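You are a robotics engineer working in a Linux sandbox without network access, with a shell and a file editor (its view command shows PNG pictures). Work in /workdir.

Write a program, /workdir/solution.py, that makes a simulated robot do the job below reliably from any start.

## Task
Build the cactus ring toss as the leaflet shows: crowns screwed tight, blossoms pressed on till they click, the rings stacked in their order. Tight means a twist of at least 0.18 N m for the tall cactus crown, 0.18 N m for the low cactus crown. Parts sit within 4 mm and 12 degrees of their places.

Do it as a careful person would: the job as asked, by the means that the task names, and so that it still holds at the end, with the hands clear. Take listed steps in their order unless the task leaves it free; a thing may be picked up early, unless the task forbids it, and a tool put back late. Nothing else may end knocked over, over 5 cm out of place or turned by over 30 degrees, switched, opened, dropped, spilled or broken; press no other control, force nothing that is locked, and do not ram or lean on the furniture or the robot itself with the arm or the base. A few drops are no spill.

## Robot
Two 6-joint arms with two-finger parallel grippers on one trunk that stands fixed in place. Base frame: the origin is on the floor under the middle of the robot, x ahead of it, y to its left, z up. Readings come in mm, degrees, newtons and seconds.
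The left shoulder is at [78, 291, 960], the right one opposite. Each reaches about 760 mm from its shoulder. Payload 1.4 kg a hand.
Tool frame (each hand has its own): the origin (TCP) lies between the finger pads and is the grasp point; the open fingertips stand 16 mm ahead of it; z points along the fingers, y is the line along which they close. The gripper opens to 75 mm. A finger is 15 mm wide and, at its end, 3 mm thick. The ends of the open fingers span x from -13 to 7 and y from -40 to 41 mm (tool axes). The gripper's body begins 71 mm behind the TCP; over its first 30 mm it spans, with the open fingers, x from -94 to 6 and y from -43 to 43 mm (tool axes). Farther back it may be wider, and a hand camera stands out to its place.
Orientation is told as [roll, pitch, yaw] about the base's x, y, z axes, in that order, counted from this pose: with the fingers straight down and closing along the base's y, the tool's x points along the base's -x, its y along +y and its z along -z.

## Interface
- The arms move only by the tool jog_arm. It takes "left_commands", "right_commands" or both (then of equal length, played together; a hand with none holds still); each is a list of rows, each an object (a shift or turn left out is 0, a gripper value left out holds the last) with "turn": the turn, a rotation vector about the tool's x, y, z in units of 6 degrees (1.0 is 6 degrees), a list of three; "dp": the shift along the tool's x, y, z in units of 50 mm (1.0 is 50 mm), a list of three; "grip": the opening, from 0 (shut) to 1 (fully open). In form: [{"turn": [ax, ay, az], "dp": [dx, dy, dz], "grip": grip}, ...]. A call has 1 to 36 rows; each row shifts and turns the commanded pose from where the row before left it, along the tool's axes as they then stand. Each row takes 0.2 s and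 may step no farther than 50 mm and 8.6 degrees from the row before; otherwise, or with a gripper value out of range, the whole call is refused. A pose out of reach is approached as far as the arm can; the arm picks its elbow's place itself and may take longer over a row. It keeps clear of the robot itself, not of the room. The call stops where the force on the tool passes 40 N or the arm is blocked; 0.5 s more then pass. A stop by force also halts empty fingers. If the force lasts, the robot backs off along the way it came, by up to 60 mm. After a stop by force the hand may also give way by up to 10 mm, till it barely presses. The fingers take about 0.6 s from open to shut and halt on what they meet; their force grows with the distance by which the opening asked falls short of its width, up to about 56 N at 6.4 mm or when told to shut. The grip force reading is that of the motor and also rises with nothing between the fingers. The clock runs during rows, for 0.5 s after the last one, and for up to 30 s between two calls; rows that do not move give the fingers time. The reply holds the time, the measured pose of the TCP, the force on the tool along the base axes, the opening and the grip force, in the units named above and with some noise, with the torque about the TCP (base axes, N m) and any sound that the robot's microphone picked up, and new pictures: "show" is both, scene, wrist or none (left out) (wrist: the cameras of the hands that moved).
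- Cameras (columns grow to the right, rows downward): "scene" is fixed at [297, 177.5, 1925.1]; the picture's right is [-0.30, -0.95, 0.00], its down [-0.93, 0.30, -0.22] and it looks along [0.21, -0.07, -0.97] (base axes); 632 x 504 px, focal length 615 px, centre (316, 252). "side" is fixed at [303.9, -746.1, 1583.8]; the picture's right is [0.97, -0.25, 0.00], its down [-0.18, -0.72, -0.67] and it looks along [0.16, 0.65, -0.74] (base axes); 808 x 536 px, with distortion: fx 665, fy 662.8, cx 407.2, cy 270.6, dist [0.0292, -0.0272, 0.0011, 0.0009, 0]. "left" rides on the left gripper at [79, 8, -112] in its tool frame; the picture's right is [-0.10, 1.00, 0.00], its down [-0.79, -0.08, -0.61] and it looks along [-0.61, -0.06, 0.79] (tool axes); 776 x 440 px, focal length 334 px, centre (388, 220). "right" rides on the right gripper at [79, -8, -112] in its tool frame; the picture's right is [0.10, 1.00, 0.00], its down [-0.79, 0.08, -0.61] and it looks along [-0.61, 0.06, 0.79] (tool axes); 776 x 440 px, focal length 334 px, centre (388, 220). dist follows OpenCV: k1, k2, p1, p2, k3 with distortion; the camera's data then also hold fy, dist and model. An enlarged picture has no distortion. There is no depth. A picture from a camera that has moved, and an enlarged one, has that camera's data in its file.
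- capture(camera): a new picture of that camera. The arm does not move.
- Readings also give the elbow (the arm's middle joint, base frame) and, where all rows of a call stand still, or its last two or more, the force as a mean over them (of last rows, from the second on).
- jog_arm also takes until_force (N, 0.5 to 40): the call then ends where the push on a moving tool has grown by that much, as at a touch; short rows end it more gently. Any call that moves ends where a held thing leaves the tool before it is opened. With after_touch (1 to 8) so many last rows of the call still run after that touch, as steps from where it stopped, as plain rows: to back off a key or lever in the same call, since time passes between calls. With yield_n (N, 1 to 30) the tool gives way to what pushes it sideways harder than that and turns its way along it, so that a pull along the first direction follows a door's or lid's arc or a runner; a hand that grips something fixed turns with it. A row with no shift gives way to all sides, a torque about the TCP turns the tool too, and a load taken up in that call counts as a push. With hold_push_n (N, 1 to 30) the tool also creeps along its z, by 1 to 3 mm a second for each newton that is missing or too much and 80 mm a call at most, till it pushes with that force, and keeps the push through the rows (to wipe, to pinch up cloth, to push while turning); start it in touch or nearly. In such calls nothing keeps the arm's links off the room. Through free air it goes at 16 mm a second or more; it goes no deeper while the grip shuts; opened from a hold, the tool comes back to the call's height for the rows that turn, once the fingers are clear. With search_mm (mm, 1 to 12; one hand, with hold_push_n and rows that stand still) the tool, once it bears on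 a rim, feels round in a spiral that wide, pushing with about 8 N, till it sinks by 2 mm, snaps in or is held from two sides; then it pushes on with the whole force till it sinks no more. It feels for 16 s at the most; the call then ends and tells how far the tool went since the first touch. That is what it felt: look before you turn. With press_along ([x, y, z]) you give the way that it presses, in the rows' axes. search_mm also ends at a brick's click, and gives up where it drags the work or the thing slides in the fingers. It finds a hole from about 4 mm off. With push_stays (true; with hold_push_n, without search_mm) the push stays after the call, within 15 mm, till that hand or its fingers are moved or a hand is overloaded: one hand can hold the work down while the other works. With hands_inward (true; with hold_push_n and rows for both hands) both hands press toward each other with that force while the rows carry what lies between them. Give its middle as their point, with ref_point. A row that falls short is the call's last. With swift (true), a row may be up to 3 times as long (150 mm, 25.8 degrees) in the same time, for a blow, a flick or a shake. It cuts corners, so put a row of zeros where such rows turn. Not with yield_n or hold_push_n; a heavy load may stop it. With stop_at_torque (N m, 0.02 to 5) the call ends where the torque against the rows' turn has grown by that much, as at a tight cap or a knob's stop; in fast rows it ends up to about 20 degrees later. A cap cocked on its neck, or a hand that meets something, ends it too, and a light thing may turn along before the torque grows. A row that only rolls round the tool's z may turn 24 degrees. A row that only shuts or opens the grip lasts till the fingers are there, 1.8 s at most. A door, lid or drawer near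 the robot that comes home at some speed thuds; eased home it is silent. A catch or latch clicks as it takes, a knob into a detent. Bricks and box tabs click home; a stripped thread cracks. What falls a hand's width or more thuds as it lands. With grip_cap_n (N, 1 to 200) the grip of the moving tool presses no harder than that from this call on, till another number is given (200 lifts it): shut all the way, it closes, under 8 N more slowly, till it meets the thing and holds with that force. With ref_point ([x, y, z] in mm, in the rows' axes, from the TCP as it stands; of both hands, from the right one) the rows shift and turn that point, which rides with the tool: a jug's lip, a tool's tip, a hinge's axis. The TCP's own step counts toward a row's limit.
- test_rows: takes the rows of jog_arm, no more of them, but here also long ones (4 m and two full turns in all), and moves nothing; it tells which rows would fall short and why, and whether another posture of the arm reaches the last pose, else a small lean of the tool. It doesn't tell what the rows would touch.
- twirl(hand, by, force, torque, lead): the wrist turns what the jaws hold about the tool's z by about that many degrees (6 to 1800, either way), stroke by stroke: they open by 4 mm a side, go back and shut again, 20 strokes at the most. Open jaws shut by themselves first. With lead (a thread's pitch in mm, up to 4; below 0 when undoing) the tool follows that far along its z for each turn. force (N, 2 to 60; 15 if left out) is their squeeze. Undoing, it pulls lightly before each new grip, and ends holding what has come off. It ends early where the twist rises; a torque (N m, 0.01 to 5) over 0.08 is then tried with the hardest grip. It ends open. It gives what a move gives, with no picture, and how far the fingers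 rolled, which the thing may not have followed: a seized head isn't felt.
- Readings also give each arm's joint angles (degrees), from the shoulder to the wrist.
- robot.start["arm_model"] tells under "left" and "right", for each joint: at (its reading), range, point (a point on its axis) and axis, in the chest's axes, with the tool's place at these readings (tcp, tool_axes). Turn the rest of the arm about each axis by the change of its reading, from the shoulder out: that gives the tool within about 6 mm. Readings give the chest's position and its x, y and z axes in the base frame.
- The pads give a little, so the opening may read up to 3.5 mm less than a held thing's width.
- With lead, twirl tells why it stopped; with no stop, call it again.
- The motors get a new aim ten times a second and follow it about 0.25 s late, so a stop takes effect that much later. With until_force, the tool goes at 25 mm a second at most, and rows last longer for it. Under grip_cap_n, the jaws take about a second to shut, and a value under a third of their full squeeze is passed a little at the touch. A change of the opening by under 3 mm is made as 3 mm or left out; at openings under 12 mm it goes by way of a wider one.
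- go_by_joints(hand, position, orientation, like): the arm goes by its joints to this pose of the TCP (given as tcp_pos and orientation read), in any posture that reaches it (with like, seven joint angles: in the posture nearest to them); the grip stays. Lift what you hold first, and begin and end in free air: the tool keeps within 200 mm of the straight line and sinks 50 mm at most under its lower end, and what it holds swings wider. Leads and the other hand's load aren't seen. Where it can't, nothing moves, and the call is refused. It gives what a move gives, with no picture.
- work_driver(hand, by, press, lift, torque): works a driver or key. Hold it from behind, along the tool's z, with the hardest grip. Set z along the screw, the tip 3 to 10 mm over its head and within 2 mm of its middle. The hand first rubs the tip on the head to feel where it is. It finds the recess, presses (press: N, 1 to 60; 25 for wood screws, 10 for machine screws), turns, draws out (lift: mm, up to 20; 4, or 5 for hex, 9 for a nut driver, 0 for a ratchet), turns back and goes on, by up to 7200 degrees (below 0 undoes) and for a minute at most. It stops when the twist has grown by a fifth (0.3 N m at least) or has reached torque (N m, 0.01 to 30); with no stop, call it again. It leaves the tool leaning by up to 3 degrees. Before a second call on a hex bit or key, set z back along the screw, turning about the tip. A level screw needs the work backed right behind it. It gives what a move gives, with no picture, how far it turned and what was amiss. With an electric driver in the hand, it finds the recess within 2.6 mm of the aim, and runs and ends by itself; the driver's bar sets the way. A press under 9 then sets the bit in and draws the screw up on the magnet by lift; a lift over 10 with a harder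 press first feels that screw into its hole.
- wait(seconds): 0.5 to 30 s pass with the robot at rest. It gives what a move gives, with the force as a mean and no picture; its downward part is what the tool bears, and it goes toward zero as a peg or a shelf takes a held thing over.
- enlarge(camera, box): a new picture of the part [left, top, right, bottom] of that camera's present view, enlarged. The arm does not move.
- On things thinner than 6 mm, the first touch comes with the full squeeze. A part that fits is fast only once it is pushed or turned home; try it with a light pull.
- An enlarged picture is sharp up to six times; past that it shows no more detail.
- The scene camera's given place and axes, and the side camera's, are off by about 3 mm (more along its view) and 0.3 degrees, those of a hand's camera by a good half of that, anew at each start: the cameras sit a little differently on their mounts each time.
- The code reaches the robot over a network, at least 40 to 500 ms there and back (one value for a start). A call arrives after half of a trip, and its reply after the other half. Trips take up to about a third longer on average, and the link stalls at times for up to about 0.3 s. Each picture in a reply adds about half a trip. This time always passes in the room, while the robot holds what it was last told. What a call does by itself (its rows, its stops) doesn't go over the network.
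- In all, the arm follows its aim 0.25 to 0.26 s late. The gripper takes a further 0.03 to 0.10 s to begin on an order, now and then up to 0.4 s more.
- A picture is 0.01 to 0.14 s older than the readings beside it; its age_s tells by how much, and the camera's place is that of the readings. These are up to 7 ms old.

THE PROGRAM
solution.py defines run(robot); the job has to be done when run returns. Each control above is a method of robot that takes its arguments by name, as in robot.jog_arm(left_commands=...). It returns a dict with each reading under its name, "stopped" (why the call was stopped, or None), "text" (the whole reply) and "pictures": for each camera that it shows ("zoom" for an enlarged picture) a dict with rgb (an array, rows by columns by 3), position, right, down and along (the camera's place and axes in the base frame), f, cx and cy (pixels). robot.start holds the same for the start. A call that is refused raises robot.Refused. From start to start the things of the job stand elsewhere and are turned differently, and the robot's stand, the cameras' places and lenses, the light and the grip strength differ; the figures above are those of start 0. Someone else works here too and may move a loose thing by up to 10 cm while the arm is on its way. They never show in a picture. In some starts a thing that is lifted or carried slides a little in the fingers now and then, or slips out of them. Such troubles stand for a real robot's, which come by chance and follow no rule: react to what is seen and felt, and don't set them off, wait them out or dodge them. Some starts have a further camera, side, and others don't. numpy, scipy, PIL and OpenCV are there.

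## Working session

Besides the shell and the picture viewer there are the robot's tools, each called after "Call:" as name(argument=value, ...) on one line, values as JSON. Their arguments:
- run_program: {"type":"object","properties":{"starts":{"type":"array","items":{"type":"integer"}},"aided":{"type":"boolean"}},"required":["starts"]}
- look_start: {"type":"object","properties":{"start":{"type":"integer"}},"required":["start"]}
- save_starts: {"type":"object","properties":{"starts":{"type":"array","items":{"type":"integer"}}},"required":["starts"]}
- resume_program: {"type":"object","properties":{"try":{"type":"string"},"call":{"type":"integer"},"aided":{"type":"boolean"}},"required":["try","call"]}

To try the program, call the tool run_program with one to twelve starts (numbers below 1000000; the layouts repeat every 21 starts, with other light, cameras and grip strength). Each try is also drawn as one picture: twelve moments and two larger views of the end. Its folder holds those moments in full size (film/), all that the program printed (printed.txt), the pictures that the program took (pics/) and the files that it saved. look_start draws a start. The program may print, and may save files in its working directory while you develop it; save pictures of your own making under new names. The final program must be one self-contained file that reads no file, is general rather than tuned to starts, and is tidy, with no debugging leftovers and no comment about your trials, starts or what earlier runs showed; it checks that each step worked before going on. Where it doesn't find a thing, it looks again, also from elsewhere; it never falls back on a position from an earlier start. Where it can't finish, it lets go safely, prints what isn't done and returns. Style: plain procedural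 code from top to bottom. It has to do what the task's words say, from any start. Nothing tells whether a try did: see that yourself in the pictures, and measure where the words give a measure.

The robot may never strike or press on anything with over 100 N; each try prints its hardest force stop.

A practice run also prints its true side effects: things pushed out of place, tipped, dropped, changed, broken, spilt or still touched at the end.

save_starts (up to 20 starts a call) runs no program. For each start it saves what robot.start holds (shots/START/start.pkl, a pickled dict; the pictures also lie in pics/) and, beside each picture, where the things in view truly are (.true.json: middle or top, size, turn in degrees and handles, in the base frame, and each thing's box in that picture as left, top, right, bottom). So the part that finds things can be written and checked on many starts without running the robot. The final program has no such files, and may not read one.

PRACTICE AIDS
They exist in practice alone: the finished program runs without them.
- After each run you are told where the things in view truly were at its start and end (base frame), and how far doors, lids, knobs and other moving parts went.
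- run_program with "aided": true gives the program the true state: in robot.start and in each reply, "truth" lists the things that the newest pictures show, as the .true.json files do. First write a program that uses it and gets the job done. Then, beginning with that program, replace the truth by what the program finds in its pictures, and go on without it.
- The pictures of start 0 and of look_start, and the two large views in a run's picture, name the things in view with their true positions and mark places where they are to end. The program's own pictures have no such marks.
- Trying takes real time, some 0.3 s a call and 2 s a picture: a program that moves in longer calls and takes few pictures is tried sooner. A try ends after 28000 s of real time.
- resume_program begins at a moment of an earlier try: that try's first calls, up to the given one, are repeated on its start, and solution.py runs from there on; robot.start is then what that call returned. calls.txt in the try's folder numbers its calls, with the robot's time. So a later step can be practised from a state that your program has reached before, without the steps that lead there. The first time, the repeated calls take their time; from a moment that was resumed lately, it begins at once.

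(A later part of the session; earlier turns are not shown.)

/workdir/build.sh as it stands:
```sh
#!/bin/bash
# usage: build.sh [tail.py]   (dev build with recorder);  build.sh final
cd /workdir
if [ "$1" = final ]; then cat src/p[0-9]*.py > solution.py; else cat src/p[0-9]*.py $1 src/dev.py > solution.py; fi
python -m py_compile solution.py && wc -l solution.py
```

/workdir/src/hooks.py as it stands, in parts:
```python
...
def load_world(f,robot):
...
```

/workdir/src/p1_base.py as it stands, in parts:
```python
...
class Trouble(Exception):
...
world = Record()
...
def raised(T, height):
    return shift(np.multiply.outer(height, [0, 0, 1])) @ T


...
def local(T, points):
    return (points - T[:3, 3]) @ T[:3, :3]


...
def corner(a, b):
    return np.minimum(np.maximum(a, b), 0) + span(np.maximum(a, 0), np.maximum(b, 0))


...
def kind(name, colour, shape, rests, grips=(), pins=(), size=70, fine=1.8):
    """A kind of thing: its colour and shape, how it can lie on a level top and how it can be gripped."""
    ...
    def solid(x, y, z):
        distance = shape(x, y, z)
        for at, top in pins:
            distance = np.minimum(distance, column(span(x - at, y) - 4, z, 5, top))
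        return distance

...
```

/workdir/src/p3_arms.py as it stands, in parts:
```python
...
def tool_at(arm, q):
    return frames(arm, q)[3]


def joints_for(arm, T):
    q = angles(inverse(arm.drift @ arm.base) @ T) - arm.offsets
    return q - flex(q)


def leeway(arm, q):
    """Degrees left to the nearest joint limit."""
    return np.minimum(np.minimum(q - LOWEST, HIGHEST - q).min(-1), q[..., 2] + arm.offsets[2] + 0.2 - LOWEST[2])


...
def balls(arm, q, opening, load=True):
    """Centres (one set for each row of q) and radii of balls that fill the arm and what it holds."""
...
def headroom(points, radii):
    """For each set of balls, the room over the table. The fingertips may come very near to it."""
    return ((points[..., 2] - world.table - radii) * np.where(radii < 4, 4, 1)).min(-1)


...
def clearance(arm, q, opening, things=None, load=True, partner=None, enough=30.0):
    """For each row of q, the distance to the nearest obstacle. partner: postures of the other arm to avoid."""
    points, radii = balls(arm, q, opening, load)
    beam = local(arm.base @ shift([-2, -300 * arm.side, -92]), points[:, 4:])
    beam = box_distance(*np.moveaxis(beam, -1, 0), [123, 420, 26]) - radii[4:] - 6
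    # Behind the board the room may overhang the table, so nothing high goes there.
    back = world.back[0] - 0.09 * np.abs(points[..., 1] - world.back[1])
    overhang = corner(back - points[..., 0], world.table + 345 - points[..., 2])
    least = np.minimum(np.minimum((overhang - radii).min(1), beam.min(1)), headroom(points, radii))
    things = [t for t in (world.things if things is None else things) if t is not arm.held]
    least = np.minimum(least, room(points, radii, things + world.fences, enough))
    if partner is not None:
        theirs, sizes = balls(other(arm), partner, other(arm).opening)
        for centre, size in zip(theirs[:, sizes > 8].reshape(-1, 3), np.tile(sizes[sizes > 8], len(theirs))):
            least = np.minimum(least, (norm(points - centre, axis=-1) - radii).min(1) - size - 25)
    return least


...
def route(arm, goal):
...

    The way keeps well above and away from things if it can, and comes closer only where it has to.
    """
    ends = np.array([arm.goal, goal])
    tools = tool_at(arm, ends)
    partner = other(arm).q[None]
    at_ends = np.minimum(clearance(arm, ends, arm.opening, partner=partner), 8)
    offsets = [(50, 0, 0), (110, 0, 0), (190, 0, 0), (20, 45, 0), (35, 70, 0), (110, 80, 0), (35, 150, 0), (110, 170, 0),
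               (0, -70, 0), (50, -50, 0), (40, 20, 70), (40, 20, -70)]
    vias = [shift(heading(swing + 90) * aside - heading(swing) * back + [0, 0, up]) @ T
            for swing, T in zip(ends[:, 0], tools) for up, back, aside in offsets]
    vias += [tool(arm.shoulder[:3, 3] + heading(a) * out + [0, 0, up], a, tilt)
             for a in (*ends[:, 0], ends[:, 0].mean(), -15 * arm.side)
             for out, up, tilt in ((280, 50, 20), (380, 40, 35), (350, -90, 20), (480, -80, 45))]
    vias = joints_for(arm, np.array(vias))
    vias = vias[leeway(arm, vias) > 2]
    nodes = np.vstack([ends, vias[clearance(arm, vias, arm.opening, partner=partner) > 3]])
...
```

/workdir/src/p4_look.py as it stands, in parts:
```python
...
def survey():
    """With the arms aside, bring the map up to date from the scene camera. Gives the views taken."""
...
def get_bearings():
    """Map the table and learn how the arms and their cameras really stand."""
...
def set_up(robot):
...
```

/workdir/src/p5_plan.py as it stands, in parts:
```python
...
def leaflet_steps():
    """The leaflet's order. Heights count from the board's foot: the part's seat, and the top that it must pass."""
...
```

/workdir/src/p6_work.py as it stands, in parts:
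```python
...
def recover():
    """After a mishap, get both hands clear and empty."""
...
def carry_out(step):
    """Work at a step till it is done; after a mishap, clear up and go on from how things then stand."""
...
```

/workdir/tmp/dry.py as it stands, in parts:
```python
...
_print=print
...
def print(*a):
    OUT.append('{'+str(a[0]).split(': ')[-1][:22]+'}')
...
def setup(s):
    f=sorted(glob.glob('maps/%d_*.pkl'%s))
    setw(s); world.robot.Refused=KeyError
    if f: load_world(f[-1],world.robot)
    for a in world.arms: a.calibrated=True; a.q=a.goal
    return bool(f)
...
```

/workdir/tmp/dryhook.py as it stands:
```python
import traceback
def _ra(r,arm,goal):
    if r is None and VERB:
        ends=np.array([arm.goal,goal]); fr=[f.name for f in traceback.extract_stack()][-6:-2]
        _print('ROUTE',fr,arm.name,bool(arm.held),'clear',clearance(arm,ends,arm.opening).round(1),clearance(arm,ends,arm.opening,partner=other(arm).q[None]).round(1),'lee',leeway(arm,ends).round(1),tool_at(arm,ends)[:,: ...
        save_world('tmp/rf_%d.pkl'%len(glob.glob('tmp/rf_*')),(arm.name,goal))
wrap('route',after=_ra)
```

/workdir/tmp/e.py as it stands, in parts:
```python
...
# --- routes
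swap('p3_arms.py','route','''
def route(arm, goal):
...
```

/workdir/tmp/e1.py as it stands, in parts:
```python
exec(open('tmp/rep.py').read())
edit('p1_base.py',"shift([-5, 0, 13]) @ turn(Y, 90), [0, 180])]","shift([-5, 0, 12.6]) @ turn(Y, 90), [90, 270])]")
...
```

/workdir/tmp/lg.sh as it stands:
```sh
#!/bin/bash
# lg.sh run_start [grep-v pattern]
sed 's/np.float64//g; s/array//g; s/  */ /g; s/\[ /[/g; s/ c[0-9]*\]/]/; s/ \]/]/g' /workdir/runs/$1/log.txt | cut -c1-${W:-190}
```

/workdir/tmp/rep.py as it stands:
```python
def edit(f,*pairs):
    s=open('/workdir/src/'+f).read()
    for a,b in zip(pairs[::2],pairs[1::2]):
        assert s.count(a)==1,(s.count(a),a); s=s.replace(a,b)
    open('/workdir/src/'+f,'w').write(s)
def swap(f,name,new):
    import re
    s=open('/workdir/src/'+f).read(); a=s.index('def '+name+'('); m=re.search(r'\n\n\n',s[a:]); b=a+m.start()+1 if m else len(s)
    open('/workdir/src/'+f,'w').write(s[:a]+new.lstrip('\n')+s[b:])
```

```bash
cd /workdir; tail -1 tmp/dA.txt; grep '| sim' tmp/dB.txt; cat > tmp/d8.py <<'EOF'
exec(open('tmp/d5.py').read().split("if __name__=='__main__':\n  for s in (")[0])
setup(3)
import inspect
def parts(arm,q,opening):
    points, radii = balls(arm, q[None], opening); out={}
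    for t in world.things+world.fences:
        if t is arm.held: continue
        d=t.kind.solid(*local(t.T,points[0]).T)-radii; out[getattr(t.kind,'name','fence')+str(len(out))]=(round(float(d.min()),1),int(d.argmin()))
    back = world.back[0] - 0.09 * np.abs(points[..., 1] - world.back[1]); o=corner(back - points[..., 0], world.table + 345 - points[..., 2])-radii
    out['over']=(round(float(o.min()),1),int(o.argmin())); out['table']=(round(float(headroom(points,radii)[0]),1),0)
    return sorted(out.items(),key=lambda kv:kv[1][0])[:2]
seen=set()
for f in sorted(glob.glob('tmp/rf_*'),key=lambda f:int(f[7:-4])):
    name,goal=load_world(f,world.robot); arm=[a for a in world.arms if a.name==name][0]
    key=(name,round(world.board.T[0,3]),bool(arm.held))
    if key in seen: continue
    seen.add(key); _print(f,key,'q',arm.goal,goal)
    for e in (arm.goal,goal):
        T=tool_at(arm,e)
        if T[2,3]>1000: continue
        for up in (0,25,50,110):
            q=joints_for(arm,raised(T,up)); _print('   ',up,leeway(arm,q).round(1),parts(arm,q,arm.opening))
EOF
python tmp/d8.py
```

```text
1 * 570  0:r55/54 1:l42/42 2:l43>{no free way for the le}l43>{no free way for the le}l49>r63/72 3:l54>l28/36 4:l35/36 5:{no way to take the cac}{no way to take the cac}{no way to take the cac}FAIL 6:l24/66[l48,80] 7:l30/60[l48,30] 8:l42/42 9:l42/42 10:r38/36 11:r42/42v9 12:r36/36v9 13:r42/42v9 14:r48/48v9 | sim 1485s cpu 59s
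10 * 527  0:r54/54 1:r9>r42/42 2:l8>r57/66 3:l7/84 4:r47/48 5:l37>r54>r11>l32/30 6:r18>l30/60[l36,80] 7:l13>l30/60[l48,30] 8:l36/36 9:r47/48 10:l48/48 11:r42/42v9 12:r12/12 13:{no free way for the ri}{no free way for the ri}{no free way for the ri}FAIL 14:{no free way for the ri}{no free way for the ri}{no free way for the ri}FAIL | sim 1616s cpu 47s
16 * 474  0:r56/54 1:l37/36 2:r12>l18/72 3:r11>l48>l41>l11/6 4:{no free way for the le}{no free way for the le}{no free way for the le}FAIL 5:{no free way for the le}{no free way for the le}{no free way for the le}FAIL 6:{no free way for the le}{no free way for the le}{no free way for the le}FAIL 7:{no free way for the le}{no free way for the le}{no free way for the le}FAIL 8:{no free way for the le}{no free way for the le}{no free way for the le}FAIL 9:{no free way for the le}{no free way for the le}{no free way for the le}FAIL 10:{no free way for the le}{no free way for the le}{no free way for the le}FAIL 11:{no free way for the le}{no free way for the le}{no free way for the le}FAIL 12:{no free way for the le}{no free way for the le}{no free way for the le}FAIL 13:{no free way for the le}{no free way for the le}{no free way for the le}FAIL 14:{no free way for the le}{no free way for the le}{no free way for the le}FAIL | sim 391s cpu 30s
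tmp/rf_0.pkl ('left', 504, False) q [58.1  6.3 85.6 78.1  0.5  3. ] [-20.8  59.1  68.5   3.2 -14.2 -10.8]
    0 49.4 [('barrel3', (18.0, 31)), ('over', (29.9, 9))]
    25 48.1 [('over', (4.9, 9)), ('barrel3', (35.1, 31))]
    50 46.0 [('over', (-20.1, 9)), ('barrel3', (57.2, 31))]
    110 37.8 [('over', (-80.1, 9)), ('fence17', (70.0, 49))]
tmp/rf_3.pkl ('right', 504, True) q [  7.2  15.  136.3  15.4   6.8  19.9] [ 6.7 43.7 75.3 60.5 18.  76.1]
    0 38.7 [('table', (72.2, 0)), ('board0', (75.6, 68))]
    25 40.9 [('board0', (89.0, 68)), ('cactus arm9', (89.8, 29))]
    50 43.7 [('low crown12', (102.2, 29)), ('cactus arm9', (105.0, 29))]
    110 45.1 [('over', (106.6, 9)), ('low crown12', (125.2, 29))]
    0 27.5 [('over', (10.0, 9)), ('barrel3', (18.5, 75))]
    25 22.5 [('over', (-15.0, 9)), ('cactus arm9', (31.1, 91))]
    50 17.3 [('over', (-40.0, 9)), ('cactus arm9', (44.8, 91))]
    110 2.6 [('over', (-61.7, 9)), ('low crown12', (91.2, 91))]
tmp/rf_4.pkl ('right', 504, False) q [  0.1  41.9  80.5  55.7 -23.5 -78.8] [-58.1   6.3  85.6  78.1  -0.5  -3. ]
    0 32.3 [('over', (13.2, 6)), ('barrel3', (25.7, 31))]
    25 27.5 [('over', (-8.1, 9)), ('barrel3', (43.0, 31))]
    50 22.4 [('over', (-33.1, 9)), ('barrel3', (64.8, 31))]
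    110 8.7 [('over', (-62.4, 9)), ('low crown12', (113.4, 14))]
tmp/rf_10.pkl ('left', 570, False) q [58.1  6.3 85.6 78.1  0.5  3. ] [  0.7  48.3  82.6   8.  -16.7   1.3]
    0 63.6 [('over', (14.5, 9)), ('cactus arm3', (31.9, 31))]
    25 61.8 [('over', (-10.5, 9)), ('cactus arm3', (53.6, 31))]
    50 59.4 [('over', (-35.6, 9)), ('cactus arm3', (77.1, 31))]
    110 50.7 [('over', (-48.9, 9)), ('fence17', (134.4, 49))]
tmp/rf_12.pkl ('right', 527, False) q [21.6 64.  38.  75.8 11.3 80.6] [-58.1   6.3  85.6  78.1  -0.5  -3. ]
    0 12.2 [('over', (16.9, 9)), ('barrel14', (26.0, 11))]
    25 4.7 [('over', (-8.1, 9)), ('fence17', (32.9, 29))]
    50 -5.4 [('over', (-31.8, 9)), ('fence17', (39.7, 29))]
    110 -11.3 [('over', (-23.8, 9)), ('fence17', (66.5, 29))]
tmp/rf_18.pkl ('left', 474, False) q [-14.2  41.3  75.6  63.5   6.4 -91. ] [58.1  6.3 85.6 78.1  0.5  3. ]
    0 24.5 [('over', (3.3, 8)), ('board0', (35.6, 30))]
    25 19.5 [('over', (-21.7, 8)), ('fence17', (47.1, 9))]
    50 14.2 [('over', (-46.7, 9)), ('fence17', (62.9, 9))]
    110 -0.5 [('over', (-61.1, 9)), ('fence17', (86.6, 49))]
```

```bash
cd /workdir; python - <<'EOF'
exec(open('tmp/rep.py').read())
edit('p3_arms.py',"""    overhang = corner(back - points[..., 0], world.table + 345 - points[..., 2])
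    least = np.minimum(np.minimum((overhang - radii).min(1), beam.min(1)), headroom(points, radii))
""","""    overhang = (corner(back - points[..., 0], world.table + 345 - points[..., 2]) - radii) * (3 if arm.calibrated else 1)
    least = np.minimum(np.minimum(overhang.min(1), beam.min(1)), headroom(points, radii))
""","(0, -70, 0), (50, -50, 0), (40, 20, 70), (40, 20, -70)]","(0, 50, 0), (5, 130, 0), (0, -70, 0), (50, -50, 0), (40, 20, 70), (40, 20, -70)]")
EOF
rm tmp/rf_*; (timeout 570 python tmp/dry.py -v 14 1 3 15 2 7 > tmp/dA.txt 2>&1 & timeout 570 python tmp/dry.py -v 10 16 17 9 11 12  > tmp/dB.txt 2>&1; wait); cat tmp/dA.txt tmp/dB.txt | sed 's/{no way to take the ...}/{nw}/g; s/{no free way for the ..}/{nf}/g' | cut -c1-420
```

```text
14 * 504  0:l55/54 1:r37/36 2:r39>r30/60 3:r38/60 4:l36/36 5:{nw}{nw}{nw}FAIL 6:r18/72[r36,80] 7:r30/60[r42,30] 8:r47/48 9:r30/30 10:l50>r36/36 11:r12/12v9 12:r12/12 13:r18/18 14:r0/0 | sim 1485s cpu 37s
1 * 570  0:r55/54 1:l42/42 2:l43>r44>l9>l30/36 3:l54>l28/36 4:l35/36 5:{nw}{nw}{nw}FAIL 6:l24/66[l42,80] 7:l30/60[l48,30] 8:l42/42 9:l42/42 10:r38/36 11:r42/42v9 12:r36/36v9 13:r42/42v9 14:r48/48v9 | sim 1542s cpu 35s
3 * 612  0:l48/48v12 1:r41/42 2:l37>l18/72 3:l24/66 4:l36/36 5:l54>l28/36 6:r30/60[l42,75] 7:l18/72[l78,40] 8:l47/48 9:l48/48 10:r43/42 11:r31/30v9 12:r30/30v9 13:r30/30v9 14:r30/30 | sim 1495s cpu 24s
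15 * 561  0:r55/54 1:{nw}{nw}{nw}FAIL 2:l18/30 3:l5/48 4:l30/30 5:l15>r54>l18/30 6:r23/66[l36,80] 7:r19>l24/66[l48,30] 8:l42/42 9:l48/48 10:r57/54 11:r48/48v9 12:r35/36v9 13:r30/30v9 14:r30/30v9 | sim 1504s cpu 27s
2  609  0:r54/54 1:r42/42 2:l50/30 3:r12>r54>r41/36 4:l42/42 5:l36>r31>l45/48 6:l31/48[l42,75] 7:r6>l24/66[l90,45] 8:l42/42 9:r48/48 10:r48/48 11:r48/48v9 12:r48/48v9 13:r42/42v9 14:r30/30v9 | sim 1613s cpu 29s
7  521  0:l48/48v12 1:l36/36 2:l36/36 3:l36>l18/72 4:l48/48 5:l10>l54>l23/30 6:r0/90[l36,85] 7:l19>l30/60[l42,30] 8:l30/30 9:r48/48 10:r36/36 11:r36/36v9 12:r48/48v9 13:l48/48v9 14:r30/30 | sim 1573s cpu 38s
10 * 527  0:r54/54 1:r9>r42/42 2:l8>r57/66 3:l7/84 4:r47/48 5:l37>r54>r11>l32/30 6:r18>l30/60[l36,80] 7:l13>l30/60[l48,30] 8:l30/30 9:r47/48 10:l48/48 11:r42/42v9 12:r12/12 13:r30/30v9 14:r30/30v9 | sim 1714s cpu 43s
16 * 474  0:r56/54 1:l37/36 2:r12>l18/72 3:r11>l48>l41>l11/6 4:l29/30 5:{nw}{nw}{nw}FAIL 6:r30/60[l36,85] 7:l31>l30/60[l36,30] 8:l29/30 9:l29/30 10:l13/12 11:r48/48v9 12:r36/36v9 13:r37/36v9 14:r30/30 | sim 1560s cpu 49s
17 * 590  0:r54/54 1:r41/42 2:l0/90 3:l33>l18/72 4:r47/48 5:{nw}{nw}{nw}FAIL 6:r18>l30/60[l42,70] 7:r30/60[r42,30] 8:l47/48 9:r36/36 10:r49/48 11:r48/48v9 12:r36/36v9 13:r48/48v9 14:r30/30v9 | sim 1491s cpu 24s
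9  607  0:l54/54 1:r42/42 2:l50>l18/72 3:l24/66 4:l36/36 5:{nw}{nw}{nw}FAIL 6:r18/72[l48,80] 7:l30/60[l42,30] 8:l48/48 9:r48/48 10:r48/48 11:r42/42v9 12:r42/42v9 13:r36/36v9 14:r30/30 | sim 1435s cpu 20s
11  532  0:l54/54 1:l42/42 2:l14>l30/60 3:l2>l18/72 4:l30/30v12 5:{nw}{nw}{nw}FAIL 6:l30/60[l36,85] 7:l24>l30/60[l84,45] 8:l30/30 9:l30/30 10:r42/42 11:r42/42v9 12:r42/42v9 13:r36/36v9 14:l36/36v9 | sim 1434s cpu 30s
12  513  0:l54/54 1:r42/42 2:l36>l32/30 3:l18>r18/72 4:l30/30 5:l42>r18/72 6:l30/60[l36,85] 7:r30/60[l48,30] 8:l30/30 9:l30/30 10:r36/36 11:r42/42v9 12:r12/12 13:r6/6 14:r30/30v9 | sim 1585s cpu 40s
```

```bash
cd /workdir; cat > src/t_part.py <<'EOF'


def run(robot):
    set_up(robot)
    steps = leaflet_steps()
    get_bearings()
    failed = set()
    for step in steps:
        if step.post not in failed:
            carry_out(step)
            if not step.done:
                failed.add(step.post)
                try: recover()
                except Trouble as e: print('recover', e); break
    survey()
PATIENCE = 2
EOF
./build.sh src/t_part.py
```

```text
2001 solution.py
```

Call:
run_program(starts=[3,10,23,28,33,35])

```text
start 3: the program ran to its end; ended at 1519 s after 752 calls; force stops 0; side effects: toss pink blossom is still touched; picture: runs/024_start3/film.png
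truly, at the start (base frame, mm): game board middle [613.0, 40.0, 795.0], turned -96.0 degrees; long trunk piece middle [457.0, 105.0, 740.0], turned 102.0 degrees; cactus arm middle [665.0, 290.0, 746.0], turned 71.0 degrees; short trunk piece middle [476.0, -75.0, 731.0], turned -152.0 degrees; cactus arm middle [321.0, 281.0, 734.0], turned 49.0 degrees; long trunk piece middle [361.0, 38.0, 740.0], turned 152.0 degrees; cactus arm middle [723.0, 348.0, 746.0], turned -67.0 degrees; barrel cactus middle [378.0, 114.0, 752.0], turned -114.0 degrees; toss ring middle [431.0, -315.0, 725.0], turned -17.0 degrees; toss ring middle [550.0, -263.0, 725.0], turned 159.0 degrees; toss ring middle [469.0, -152.0, 725.0], turned -69.0 degrees; toss ring middle [653.0, -404.0, 725.0], turned 85.0 degrees; tall cactus crown middle [374.0, -162.0, 737.0], turned -36.0 degrees; cactus blossom middle [353.0, -43.0, 727.0], turned -129.0 degrees; low cactus crown middle [459.0, 34.0, 737.0], turned -18.0 degrees; cactus blossom middle [481.0, 187.0, 727.0], turned 92.0 degrees
truly, at the end (base frame, mm): game board middle [610.0, 47.0, 795.0], turned -96.0 degrees; long trunk piece middle [621.0, 152.0, 764.0], turned 84.0 degrees; cactus arm middle [624.0, 172.0, 815.0], turned 83.0 degrees; short trunk piece middle [621.0, 151.0, 821.0], turned -94.0 degrees; cactus arm middle [605.0, 12.0, 815.0], turned -99.0 degrees; long trunk piece middle [608.0, 32.0, 764.0], turned 172.0 degrees; cactus arm middle [618.0, 131.0, 863.0], turned -99.0 degrees; barrel cactus middle [378.0, 114.0, 752.0], turned -114.0 degrees; toss ring middle [431.0, -315.0, 725.0], turned -17.0 degrees; toss ring middle [550.0, -263.0, 725.0], turned 159.0 degrees; toss ring middle [469.0, -152.0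, 725.0], turned -69.0 degrees; toss ring middle [653.0, -404.0, 725.0], turned 85.0 degrees; tall cactus crown middle [621.0, 151.0, 890.0], turned -130.0 degrees; cactus blossom middle [214.0, 542.0, 1018.0], turned -28.0 degrees; low cactus crown middle [608.0, 32.0, 830.0], turned 119.0 degrees; cactus blossom middle [481.0, 187.0, 727.0], turned 92.0 degrees
[752 t1519 c155] END 0 1 2 3 4 5 6! 7 8FAIL!!!

start 10: the program ran to its end; ended at 2307 s after 1089 calls; force stops 0; side effects: none; picture: runs/024_start10/film.png
truly, at the start (base frame, mm): game board middle [533.0, 18.0, 795.0], turned -90.0 degrees; long trunk piece middle [374.0, -28.0, 740.0], turned 89.0 degrees; cactus arm middle [622.0, 298.0, 734.0], turned 77.0 degrees; short trunk piece middle [296.0, 268.0, 731.0], turned 91.0 degrees; cactus arm middle [475.0, 273.0, 763.0], turned -90.0 degrees; long trunk piece middle [245.0, -268.0, 740.0], turned 5.0 degrees; cactus arm middle [424.0, 467.0, 734.0], turned -19.0 degrees; barrel cactus middle [553.0, 390.0, 752.0], turned 159.0 degrees; toss ring middle [493.0, -228.0, 725.0], turned -171.0 degrees; toss ring middle [367.0, -256.0, 725.0], turned -29.0 degrees; toss ring middle [555.0, -415.0, 725.0], turned -94.0 degrees; toss ring middle [375.0, -355.0, 725.0], turned -56.0 degrees; tall cactus crown middle [360.0, -171.0, 737.0], turned 84.0 degrees; cactus blossom middle [393.0, 160.0, 727.0], turned -103.0 degrees; low cactus crown middle [260.0, -19.0, 737.0], turned -104.0 degrees; cactus blossom middle [430.0, 48.0, 727.0], turned -98.0 degrees
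truly, at the end (base frame, mm): game board middle [531.0, 23.0, 795.0], turned -89.0 degrees; long trunk piece middle [530.0, 128.0, 764.0], turned 90.0 degrees; cactus arm middle [529.0, 108.0, 863.0], turned -91.0 degrees; short trunk piece middle [530.0, 128.0, 821.0], turned 89.0 degrees; cactus arm middle [529.0, 148.0, 815.0], turned 90.0 degrees; long trunk piece middle [531.0, 8.0, 764.0], turned 90.0 degrees; cactus arm middle [531.0, -12.0, 815.0], turned -91.0 degrees; barrel cactus middle [532.0, -107.0, 776.0], turned 162.0 degrees; toss ring middle [530.0, -107.0, 749.0], turned -140.0 degrees; toss ring middle [531.0, -107.0, 760.0], turned -73.0 degrees; toss ring middle [531.0, -106.0, 771.0], turned -82.0 degrees; toss ring middle [533.0, -106.0, 782.0], turned -25.0 degrees; tall cactus crown middle [529.0, 128.0, 890.0], turned 158.0 degrees; cactus blossom middle [529.0, 128.0, 923.0], turned -87.0 degrees; low cactus crown middle [531.0, 8.0, 830.0], turned -174.0 degrees; cactus blossom middle [531.0, 8.0, 851.0], turned -113.0 degrees
[1089 t2307 c246] END 0 1 2 3! 4 5 6 7 8 9 10 11 12 13 14

start 23: the program ran to its end; ended at 2497 s after 1157 calls; force stops 0; side effects: none; picture: runs/024_start23/film.png
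truly, at the start (base frame, mm): game board middle [609.0, -27.0, 795.0], turned -89.0 degrees; long trunk piece middle [445.0, 108.0, 740.0], turned -91.0 degrees; cactus arm middle [699.0, 270.0, 734.0], turned -100.0 degrees; short trunk piece middle [458.0, -192.0, 731.0], turned -168.0 degrees; cactus arm middle [624.0, 325.0, 760.0], turned 115.0 degrees; long trunk piece middle [434.0, -449.0, 740.0], turned -33.0 degrees; cactus arm middle [448.0, -7.0, 734.0], turned -14.0 degrees; barrel cactus middle [382.0, 209.0, 752.0], turned 34.0 degrees; toss ring middle [383.0, -221.0, 725.0], turned 113.0 degrees; toss ring middle [468.0, -321.0, 725.0], turned -92.0 degrees; toss ring middle [648.0, -259.0, 725.0], turned -77.0 degrees; toss ring middle [541.0, -457.0, 725.0], turned -135.0 degrees; tall cactus crown middle [441.0, -82.0, 737.0], turned -32.0 degrees; cactus blossom middle [382.0, 74.0, 727.0], turned -44.0 degrees; low cactus crown middle [371.0, -306.0, 737.0], turned -125.0 degrees; cactus blossom middle [378.0, 277.0, 727.0], turned 107.0 degrees
truly, at the end (base frame, mm): game board middle [601.0, -15.0, 795.0], turned -90.0 degrees; long trunk piece middle [601.0, 90.0, 764.0], turned -90.0 degrees; cactus arm middle [600.0, 70.0, 863.0], turned -92.0 degrees; short trunk piece middle [601.0, 90.0, 821.0], turned -91.0 degrees; cactus arm middle [601.0, 110.0, 815.0], turned 89.0 degrees; long trunk piece middle [600.0, -30.0, 764.0], turned 0.0 degrees; cactus arm middle [600.0, -50.0, 815.0], turned -93.0 degrees; barrel cactus middle [600.0, -145.0, 776.0], turned -8.0 degrees; toss ring middle [599.0, -145.0, 749.0], turned 156.0 degrees; toss ring middle [598.0, -145.0, 760.0], turned -48.0 degrees; toss ring middle [598.0, -145.0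, 771.0], turned -77.0 degrees; toss ring middle [599.0, -144.0, 782.0], turned -106.0 degrees; tall cactus crown middle [601.0, 90.0, 890.0], turned 113.0 degrees; cactus blossom middle [601.0, 90.0, 923.0], turned -34.0 degrees; low cactus crown middle [601.0, -30.0, 830.0], turned 126.0 degrees; cactus blossom middle [601.0, -30.0, 851.0], turned 67.0 degrees
[1157 t2497 c231] END 0 1 2 3 4! 5 6!! 7 8!! 9!! 10 11 12 13 14

start 28: the program ran to its end; ended at 470 s after 249 calls; force stops 0; side effects: toss arm3 is still touched; picture: runs/024_start28/film.png
truly, at the start (base frame, mm): game board middle [521.0, 98.0, 795.0], turned -92.0 degrees; long trunk piece middle [417.0, 161.0, 740.0], turned -1.0 degrees; cactus arm middle [390.0, 369.0, 758.0], turned 33.0 degrees; short trunk piece middle [552.0, -138.0, 731.0], turned 47.0 degrees; cactus arm middle [231.0, 438.0, 734.0], turned -56.0 degrees; long trunk piece middle [293.0, -102.0, 740.0], turned -107.0 degrees; cactus arm middle [634.0, 384.0, 734.0], turned -74.0 degrees; barrel cactus middle [283.0, 111.0, 752.0], turned -59.0 degrees; toss ring middle [495.0, -395.0, 725.0], turned 131.0 degrees; toss ring middle [325.0, -283.0, 725.0], turned -177.0 degrees; toss ring middle [678.0, -238.0, 725.0], turned 77.0 degrees; toss ring middle [382.0, -176.0, 725.0], turned 70.0 degrees; tall cactus crown middle [321.0, 5.0, 737.0], turned 5.0 degrees; cactus blossom middle [346.0, 195.0, 727.0], turned 53.0 degrees; low cactus crown middle [284.0, 177.0, 737.0], turned -106.0 degrees; cactus blossom middle [338.0, 293.0, 727.0], turned -36.0 degrees
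truly, at the end (base frame, mm): game board middle [521.0, 98.0, 795.0], turned -92.0 degrees; long trunk piece middle [524.0, 203.0, 764.0], turned -2.0 degrees; cactus arm middle [525.0, 224.0, 815.0], turned 89.0 degrees; short trunk piece middle [552.0, -138.0, 731.0], turned 47.0 degrees; cactus arm middle [231.0, 438.0, 734.0], turned -56.0 degrees; long trunk piece middle [521.0, 83.0, 764.0], turned -90.0 degrees; cactus arm middle [176.0, 557.0, 1018.0], turned -32.0 degrees; barrel cactus middle [283.0, 111.0, 752.0], turned -59.0 degrees; toss ring middle [495.0, -395.0, 725.0], turned 131.0 degrees; toss ring middle [325.0, -283.0, 725.0], turned -177.0 degrees; toss ring middle [678.0, -238.0, 725.0], turned 77.0 degrees; toss ring middle [382.0, -176.0, 725.0], turned 70.0 degrees; tall cactus crown middle [321.0, 5.0, 737.0], turned 5.0 degrees; cactus blossom middle [346.0, 195.0, 727.0], turned 53.0 degrees; low cactus crown middle [284.0, 177.0, 737.0], turned -106.0 degrees; cactus blossom middle [338.0, 293.0, 727.0], turned -36.0 degrees
[249 t469 c81] END 0 1 2 3FAIL!!!

start 33: the program ran to its end; ended at 1408 s after 721 calls; force stops 0; side effects: none; picture: runs/024_start33/film.png
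truly, at the start (base frame, mm): game board middle [513.0, 50.0, 795.0], turned -86.0 degrees; long trunk piece middle [264.0, 85.0, 740.0], turned 81.0 degrees; cactus arm middle [482.0, 489.0, 734.0], turned -28.0 degrees; short trunk piece middle [355.0, 251.0, 731.0], turned -35.0 degrees; cactus arm middle [566.0, 358.0, 763.0], turned -91.0 degrees; long trunk piece middle [273.0, -345.0, 740.0], turned 120.0 degrees; cactus arm middle [724.0, 362.0, 734.0], turned -130.0 degrees; barrel cactus middle [339.0, 131.0, 752.0], turned 76.0 degrees; toss ring middle [424.0, -439.0, 725.0], turned -37.0 degrees; toss ring middle [262.0, -97.0, 725.0], turned 70.0 degrees; toss ring middle [299.0, -200.0, 725.0], turned -30.0 degrees; toss ring middle [591.0, -316.0, 725.0], turned 143.0 degrees; tall cactus crown middle [279.0, 245.0, 737.0], turned 13.0 degrees; cactus blossom middle [335.0, 14.0, 727.0], turned 170.0 degrees; low cactus crown middle [332.0, -87.0, 737.0], turned 178.0 degrees; cactus blossom middle [401.0, 100.0, 727.0], turned 164.0 degrees
truly, at the end (base frame, mm): game board middle [509.0, 54.0, 795.0], turned -87.0 degrees; long trunk piece middle [509.0, 39.0, 764.0], turned 1.0 degrees; cactus arm middle [509.0, 18.0, 815.0], turned -93.0 degrees; short trunk piece middle [505.0, 159.0, 822.0], turned -87.0 degrees; cactus arm middle [503.0, 180.0, 815.0], turned 93.0 degrees; long trunk piece middle [504.0, 158.0, 764.0], turned -178.0 degrees; cactus arm middle [724.0, 362.0, 734.0], turned -130.0 degrees; barrel cactus middle [515.0, -77.0, 776.0], turned 44.0 degrees; toss ring middle [514.0, -76.0, 749.0], turned -63.0 degrees; toss ring middle [514.0, -76.0, 760.0], turned 49.0 degrees; toss ring middle [517.0, -76.0, 771.0],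 turned 27.0 degrees; toss ring middle [515.0, -78.0, 782.0], turned 175.0 degrees; tall cactus crown middle [279.0, 245.0, 737.0], turned 13.0 degrees; cactus blossom middle [335.0, 14.0, 727.0], turned 170.0 degrees; low cactus crown middle [510.0, 39.0, 830.0], turned 143.0 degrees; cactus blossom middle [510.0, 39.0, 851.0], turned 141.0 degrees
[721 t1408 c176] END 0 1 2 3 4 5FAIL!!! 7 9 10 11 12! 13 14

start 35: the program ran to its end; ended at 1480 s after 708 calls; force stops 0; side effects: none; picture: runs/024_start35/film.png
truly, at the start (base frame, mm): game board middle [489.0, -131.0, 795.0], turned -87.0 degrees; long trunk piece middle [302.0, -41.0, 740.0], turned 67.0 degrees; cactus arm middle [210.0, 134.0, 734.0], turned 70.0 degrees; short trunk piece middle [271.0, -123.0, 731.0], turned 108.0 degrees; cactus arm middle [384.0, 116.0, 739.0], turned 77.0 degrees; long trunk piece middle [354.0, -144.0, 740.0], turned 10.0 degrees; cactus arm middle [286.0, 224.0, 734.0], turned -83.0 degrees; barrel cactus middle [681.0, 108.0, 752.0], turned -159.0 degrees; toss ring middle [415.0, -498.0, 725.0], turned 41.0 degrees; toss ring middle [338.0, -269.0, 725.0], turned -84.0 degrees; toss ring middle [502.0, -397.0, 725.0], turned -14.0 degrees; toss ring middle [335.0, -401.0, 725.0], turned -142.0 degrees; tall cactus crown middle [253.0, 40.0, 737.0], turned -9.0 degrees; cactus blossom middle [579.0, -405.0, 727.0], turned 6.0 degrees; low cactus crown middle [364.0, 30.0, 737.0], turned -140.0 degrees; cactus blossom middle [412.0, -386.0, 727.0], turned -175.0 degrees
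truly, at the end (base frame, mm): game board middle [487.0, -128.0, 795.0], turned -87.0 degrees; long trunk piece middle [487.0, -143.0, 764.0], turned 2.0 degrees; cactus arm middle [210.0, 134.0, 734.0], turned 70.0 degrees; short trunk piece middle [482.0, -23.0, 822.0], turned 93.0 degrees; cactus arm middle [487.0, -163.0, 815.0], turned -91.0 degrees; long trunk piece middle [482.0, -23.0, 764.0], turned 3.0 degrees; cactus arm middle [481.0, -2.0, 815.0], turned 93.0 degrees; barrel cactus middle [492.0, -258.0, 776.0], turned 102.0 degrees; toss ring middle [491.0, -257.0, 749.0], turned 58.0 degrees; toss ring middle [492.0, -256.0, 760.0], turned -127.0 degrees; toss ring middle [490.0, -257.0, 771.0], turned -12.0 degrees; toss ring middle [491.0, -258.0, 782.0], turned -82.0 degrees; tall cactus crown middle [253.0, 40.0, 737.0], turned -9.0 degrees; cactus blossom middle [579.0, -405.0, 727.0], turned 6.0 degrees; low cactus crown middle [487.0, -143.0, 830.0], turned 152.0 degrees; cactus blossom middle [487.0, -143.0, 851.0], turned -143.0 degrees
[708 t1480 c182] END 0 1 2 3 4 5FAIL!!! 7 9 10 11 12 13! 14
```

View /workdir/runs/024_start10/film.png

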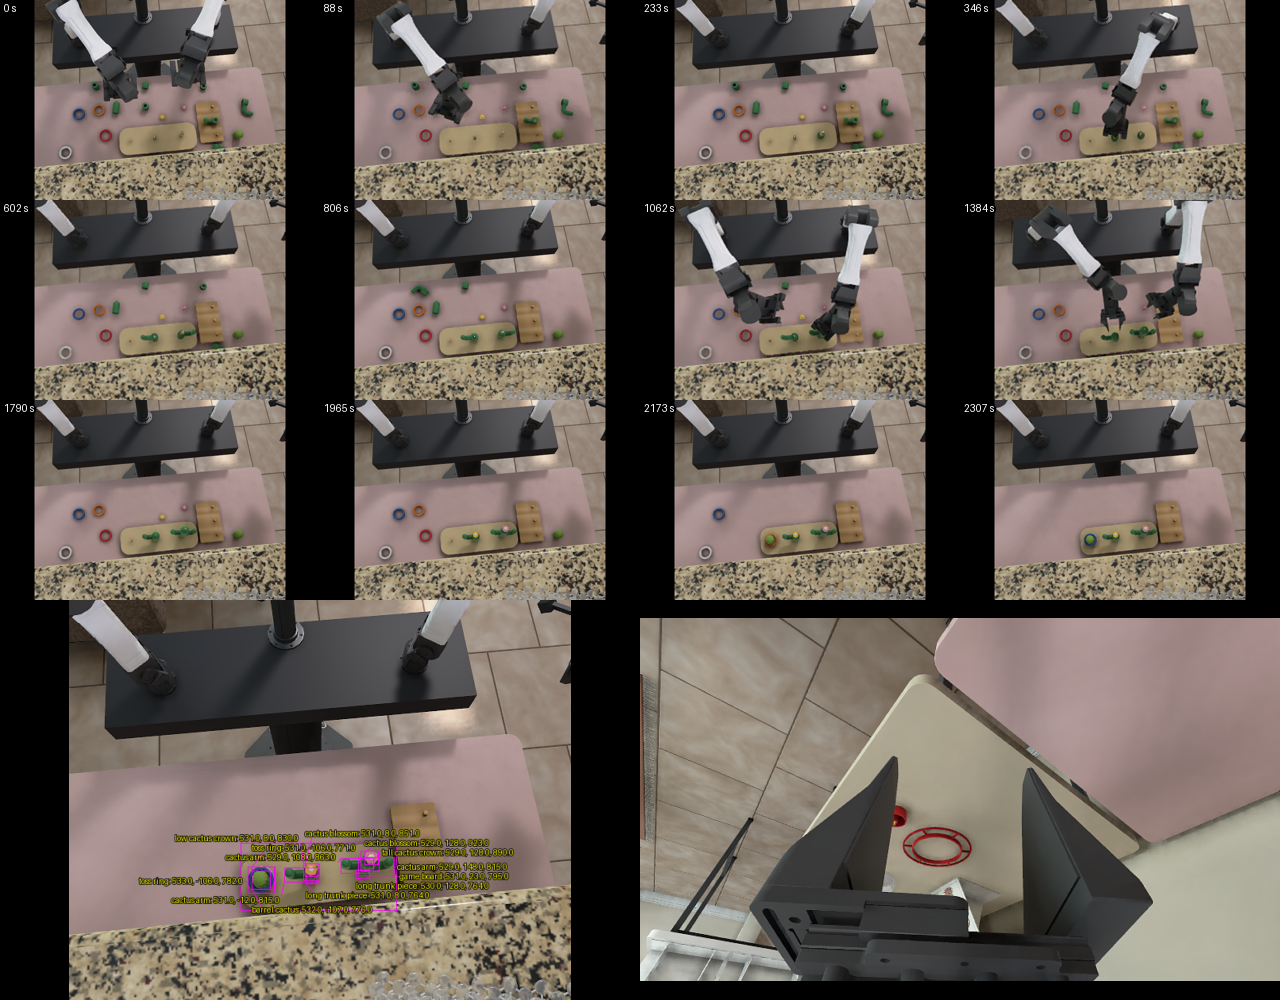

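```bash
cd /workdir; cat > tmp/ev.sh <<'EOF'
#!/bin/bash
# events only
for d in "$@"; do echo "== $d"; W=${W:-150} /workdir/tmp/lg.sh $d | grep -E '^\[[0-9]+ t[0-9]+\] +(SAYS|recover|Trace|pressed|[a-z ]+: )|^[A-Za-z]' | grep -v 'torque grew'; done
EOF
chmod +x tmp/ev.sh; tmp/ev.sh 024_start{3,10,23,28,33,35}
```

```text
== 024_start3
[381 t714] tall crown: the right arm did not get where it was sent
[749 t1504] pink blossom: the board is not where it was
[750 t1512] pink blossom: no place to put the pink blossom down
[750 t1512] pink blossom: no place to put the pink blossom down
[750 t1512] recover no place to put the pink blossom down
== 024_start10
[240 t505] cactus arm: the cactus arm is not where it was
[872 t1870] SAYS ['heard: snap']
[872 t1876] pressed True
[903 t1941] SAYS ['heard: snap']
[903 t1946] pressed True
== 024_start23
[272 t525] short trunk: the right arm did not get where it was sent
[438 t868] tall crown: the board is not where it was
[461 t938] tall crown: the board is not where it was
[837 t1829] pink blossom: the board is not where it was
[850 t1864] pink blossom: the pink blossom is not where it was
[890 t1948] SAYS ['heard: snap']
[890 t1953] pressed True
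[930 t2038] SAYS ['stopped in row 13 (left hand): the arm was blocked (hand on something outside); the commanded pose is now the measured one']
[930 t2042] yellow blossom: stopped in row 13 (left hand): the arm was blocked (hand on something outside); the commanded pose is now the measured one
[935 t2061] yellow blossom: the left arm did not get where it was sent
[974 t2142] SAYS ['heard: snap']
[974 t2147] pressed True
== 024_start28
[244 t451] cactus arm: the board is not where it was
[246 t461] cactus arm: no place to put the cactus arm down
[246 t461] cactus arm: no place to put the cactus arm down
[246 t461] recover no place to put the cactus arm down
== 024_start33
[322 t604] cactus arm: no way to take the cactus arm to its place
[324 t604] cactus arm: no way to take the cactus arm to its place
[326 t604] cactus arm: no way to take the cactus arm to its place
[503 t994] SAYS ['heard: snap']
[503 t1000] pressed True
[601 t1184] orange ring: the board is not where it was
== 024_start35
[279 t543] cactus arm: no way to take the cactus arm to its place
[281 t543] cactus arm: no way to take the cactus arm to its place
[283 t543] cactus arm: no way to take the cactus arm to its place
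[475 t1013] SAYS ['heard: snap']
[475 t1018] pressed True
[629 t1330] white ring: the white ring is not seen in the fingers as it should be
```

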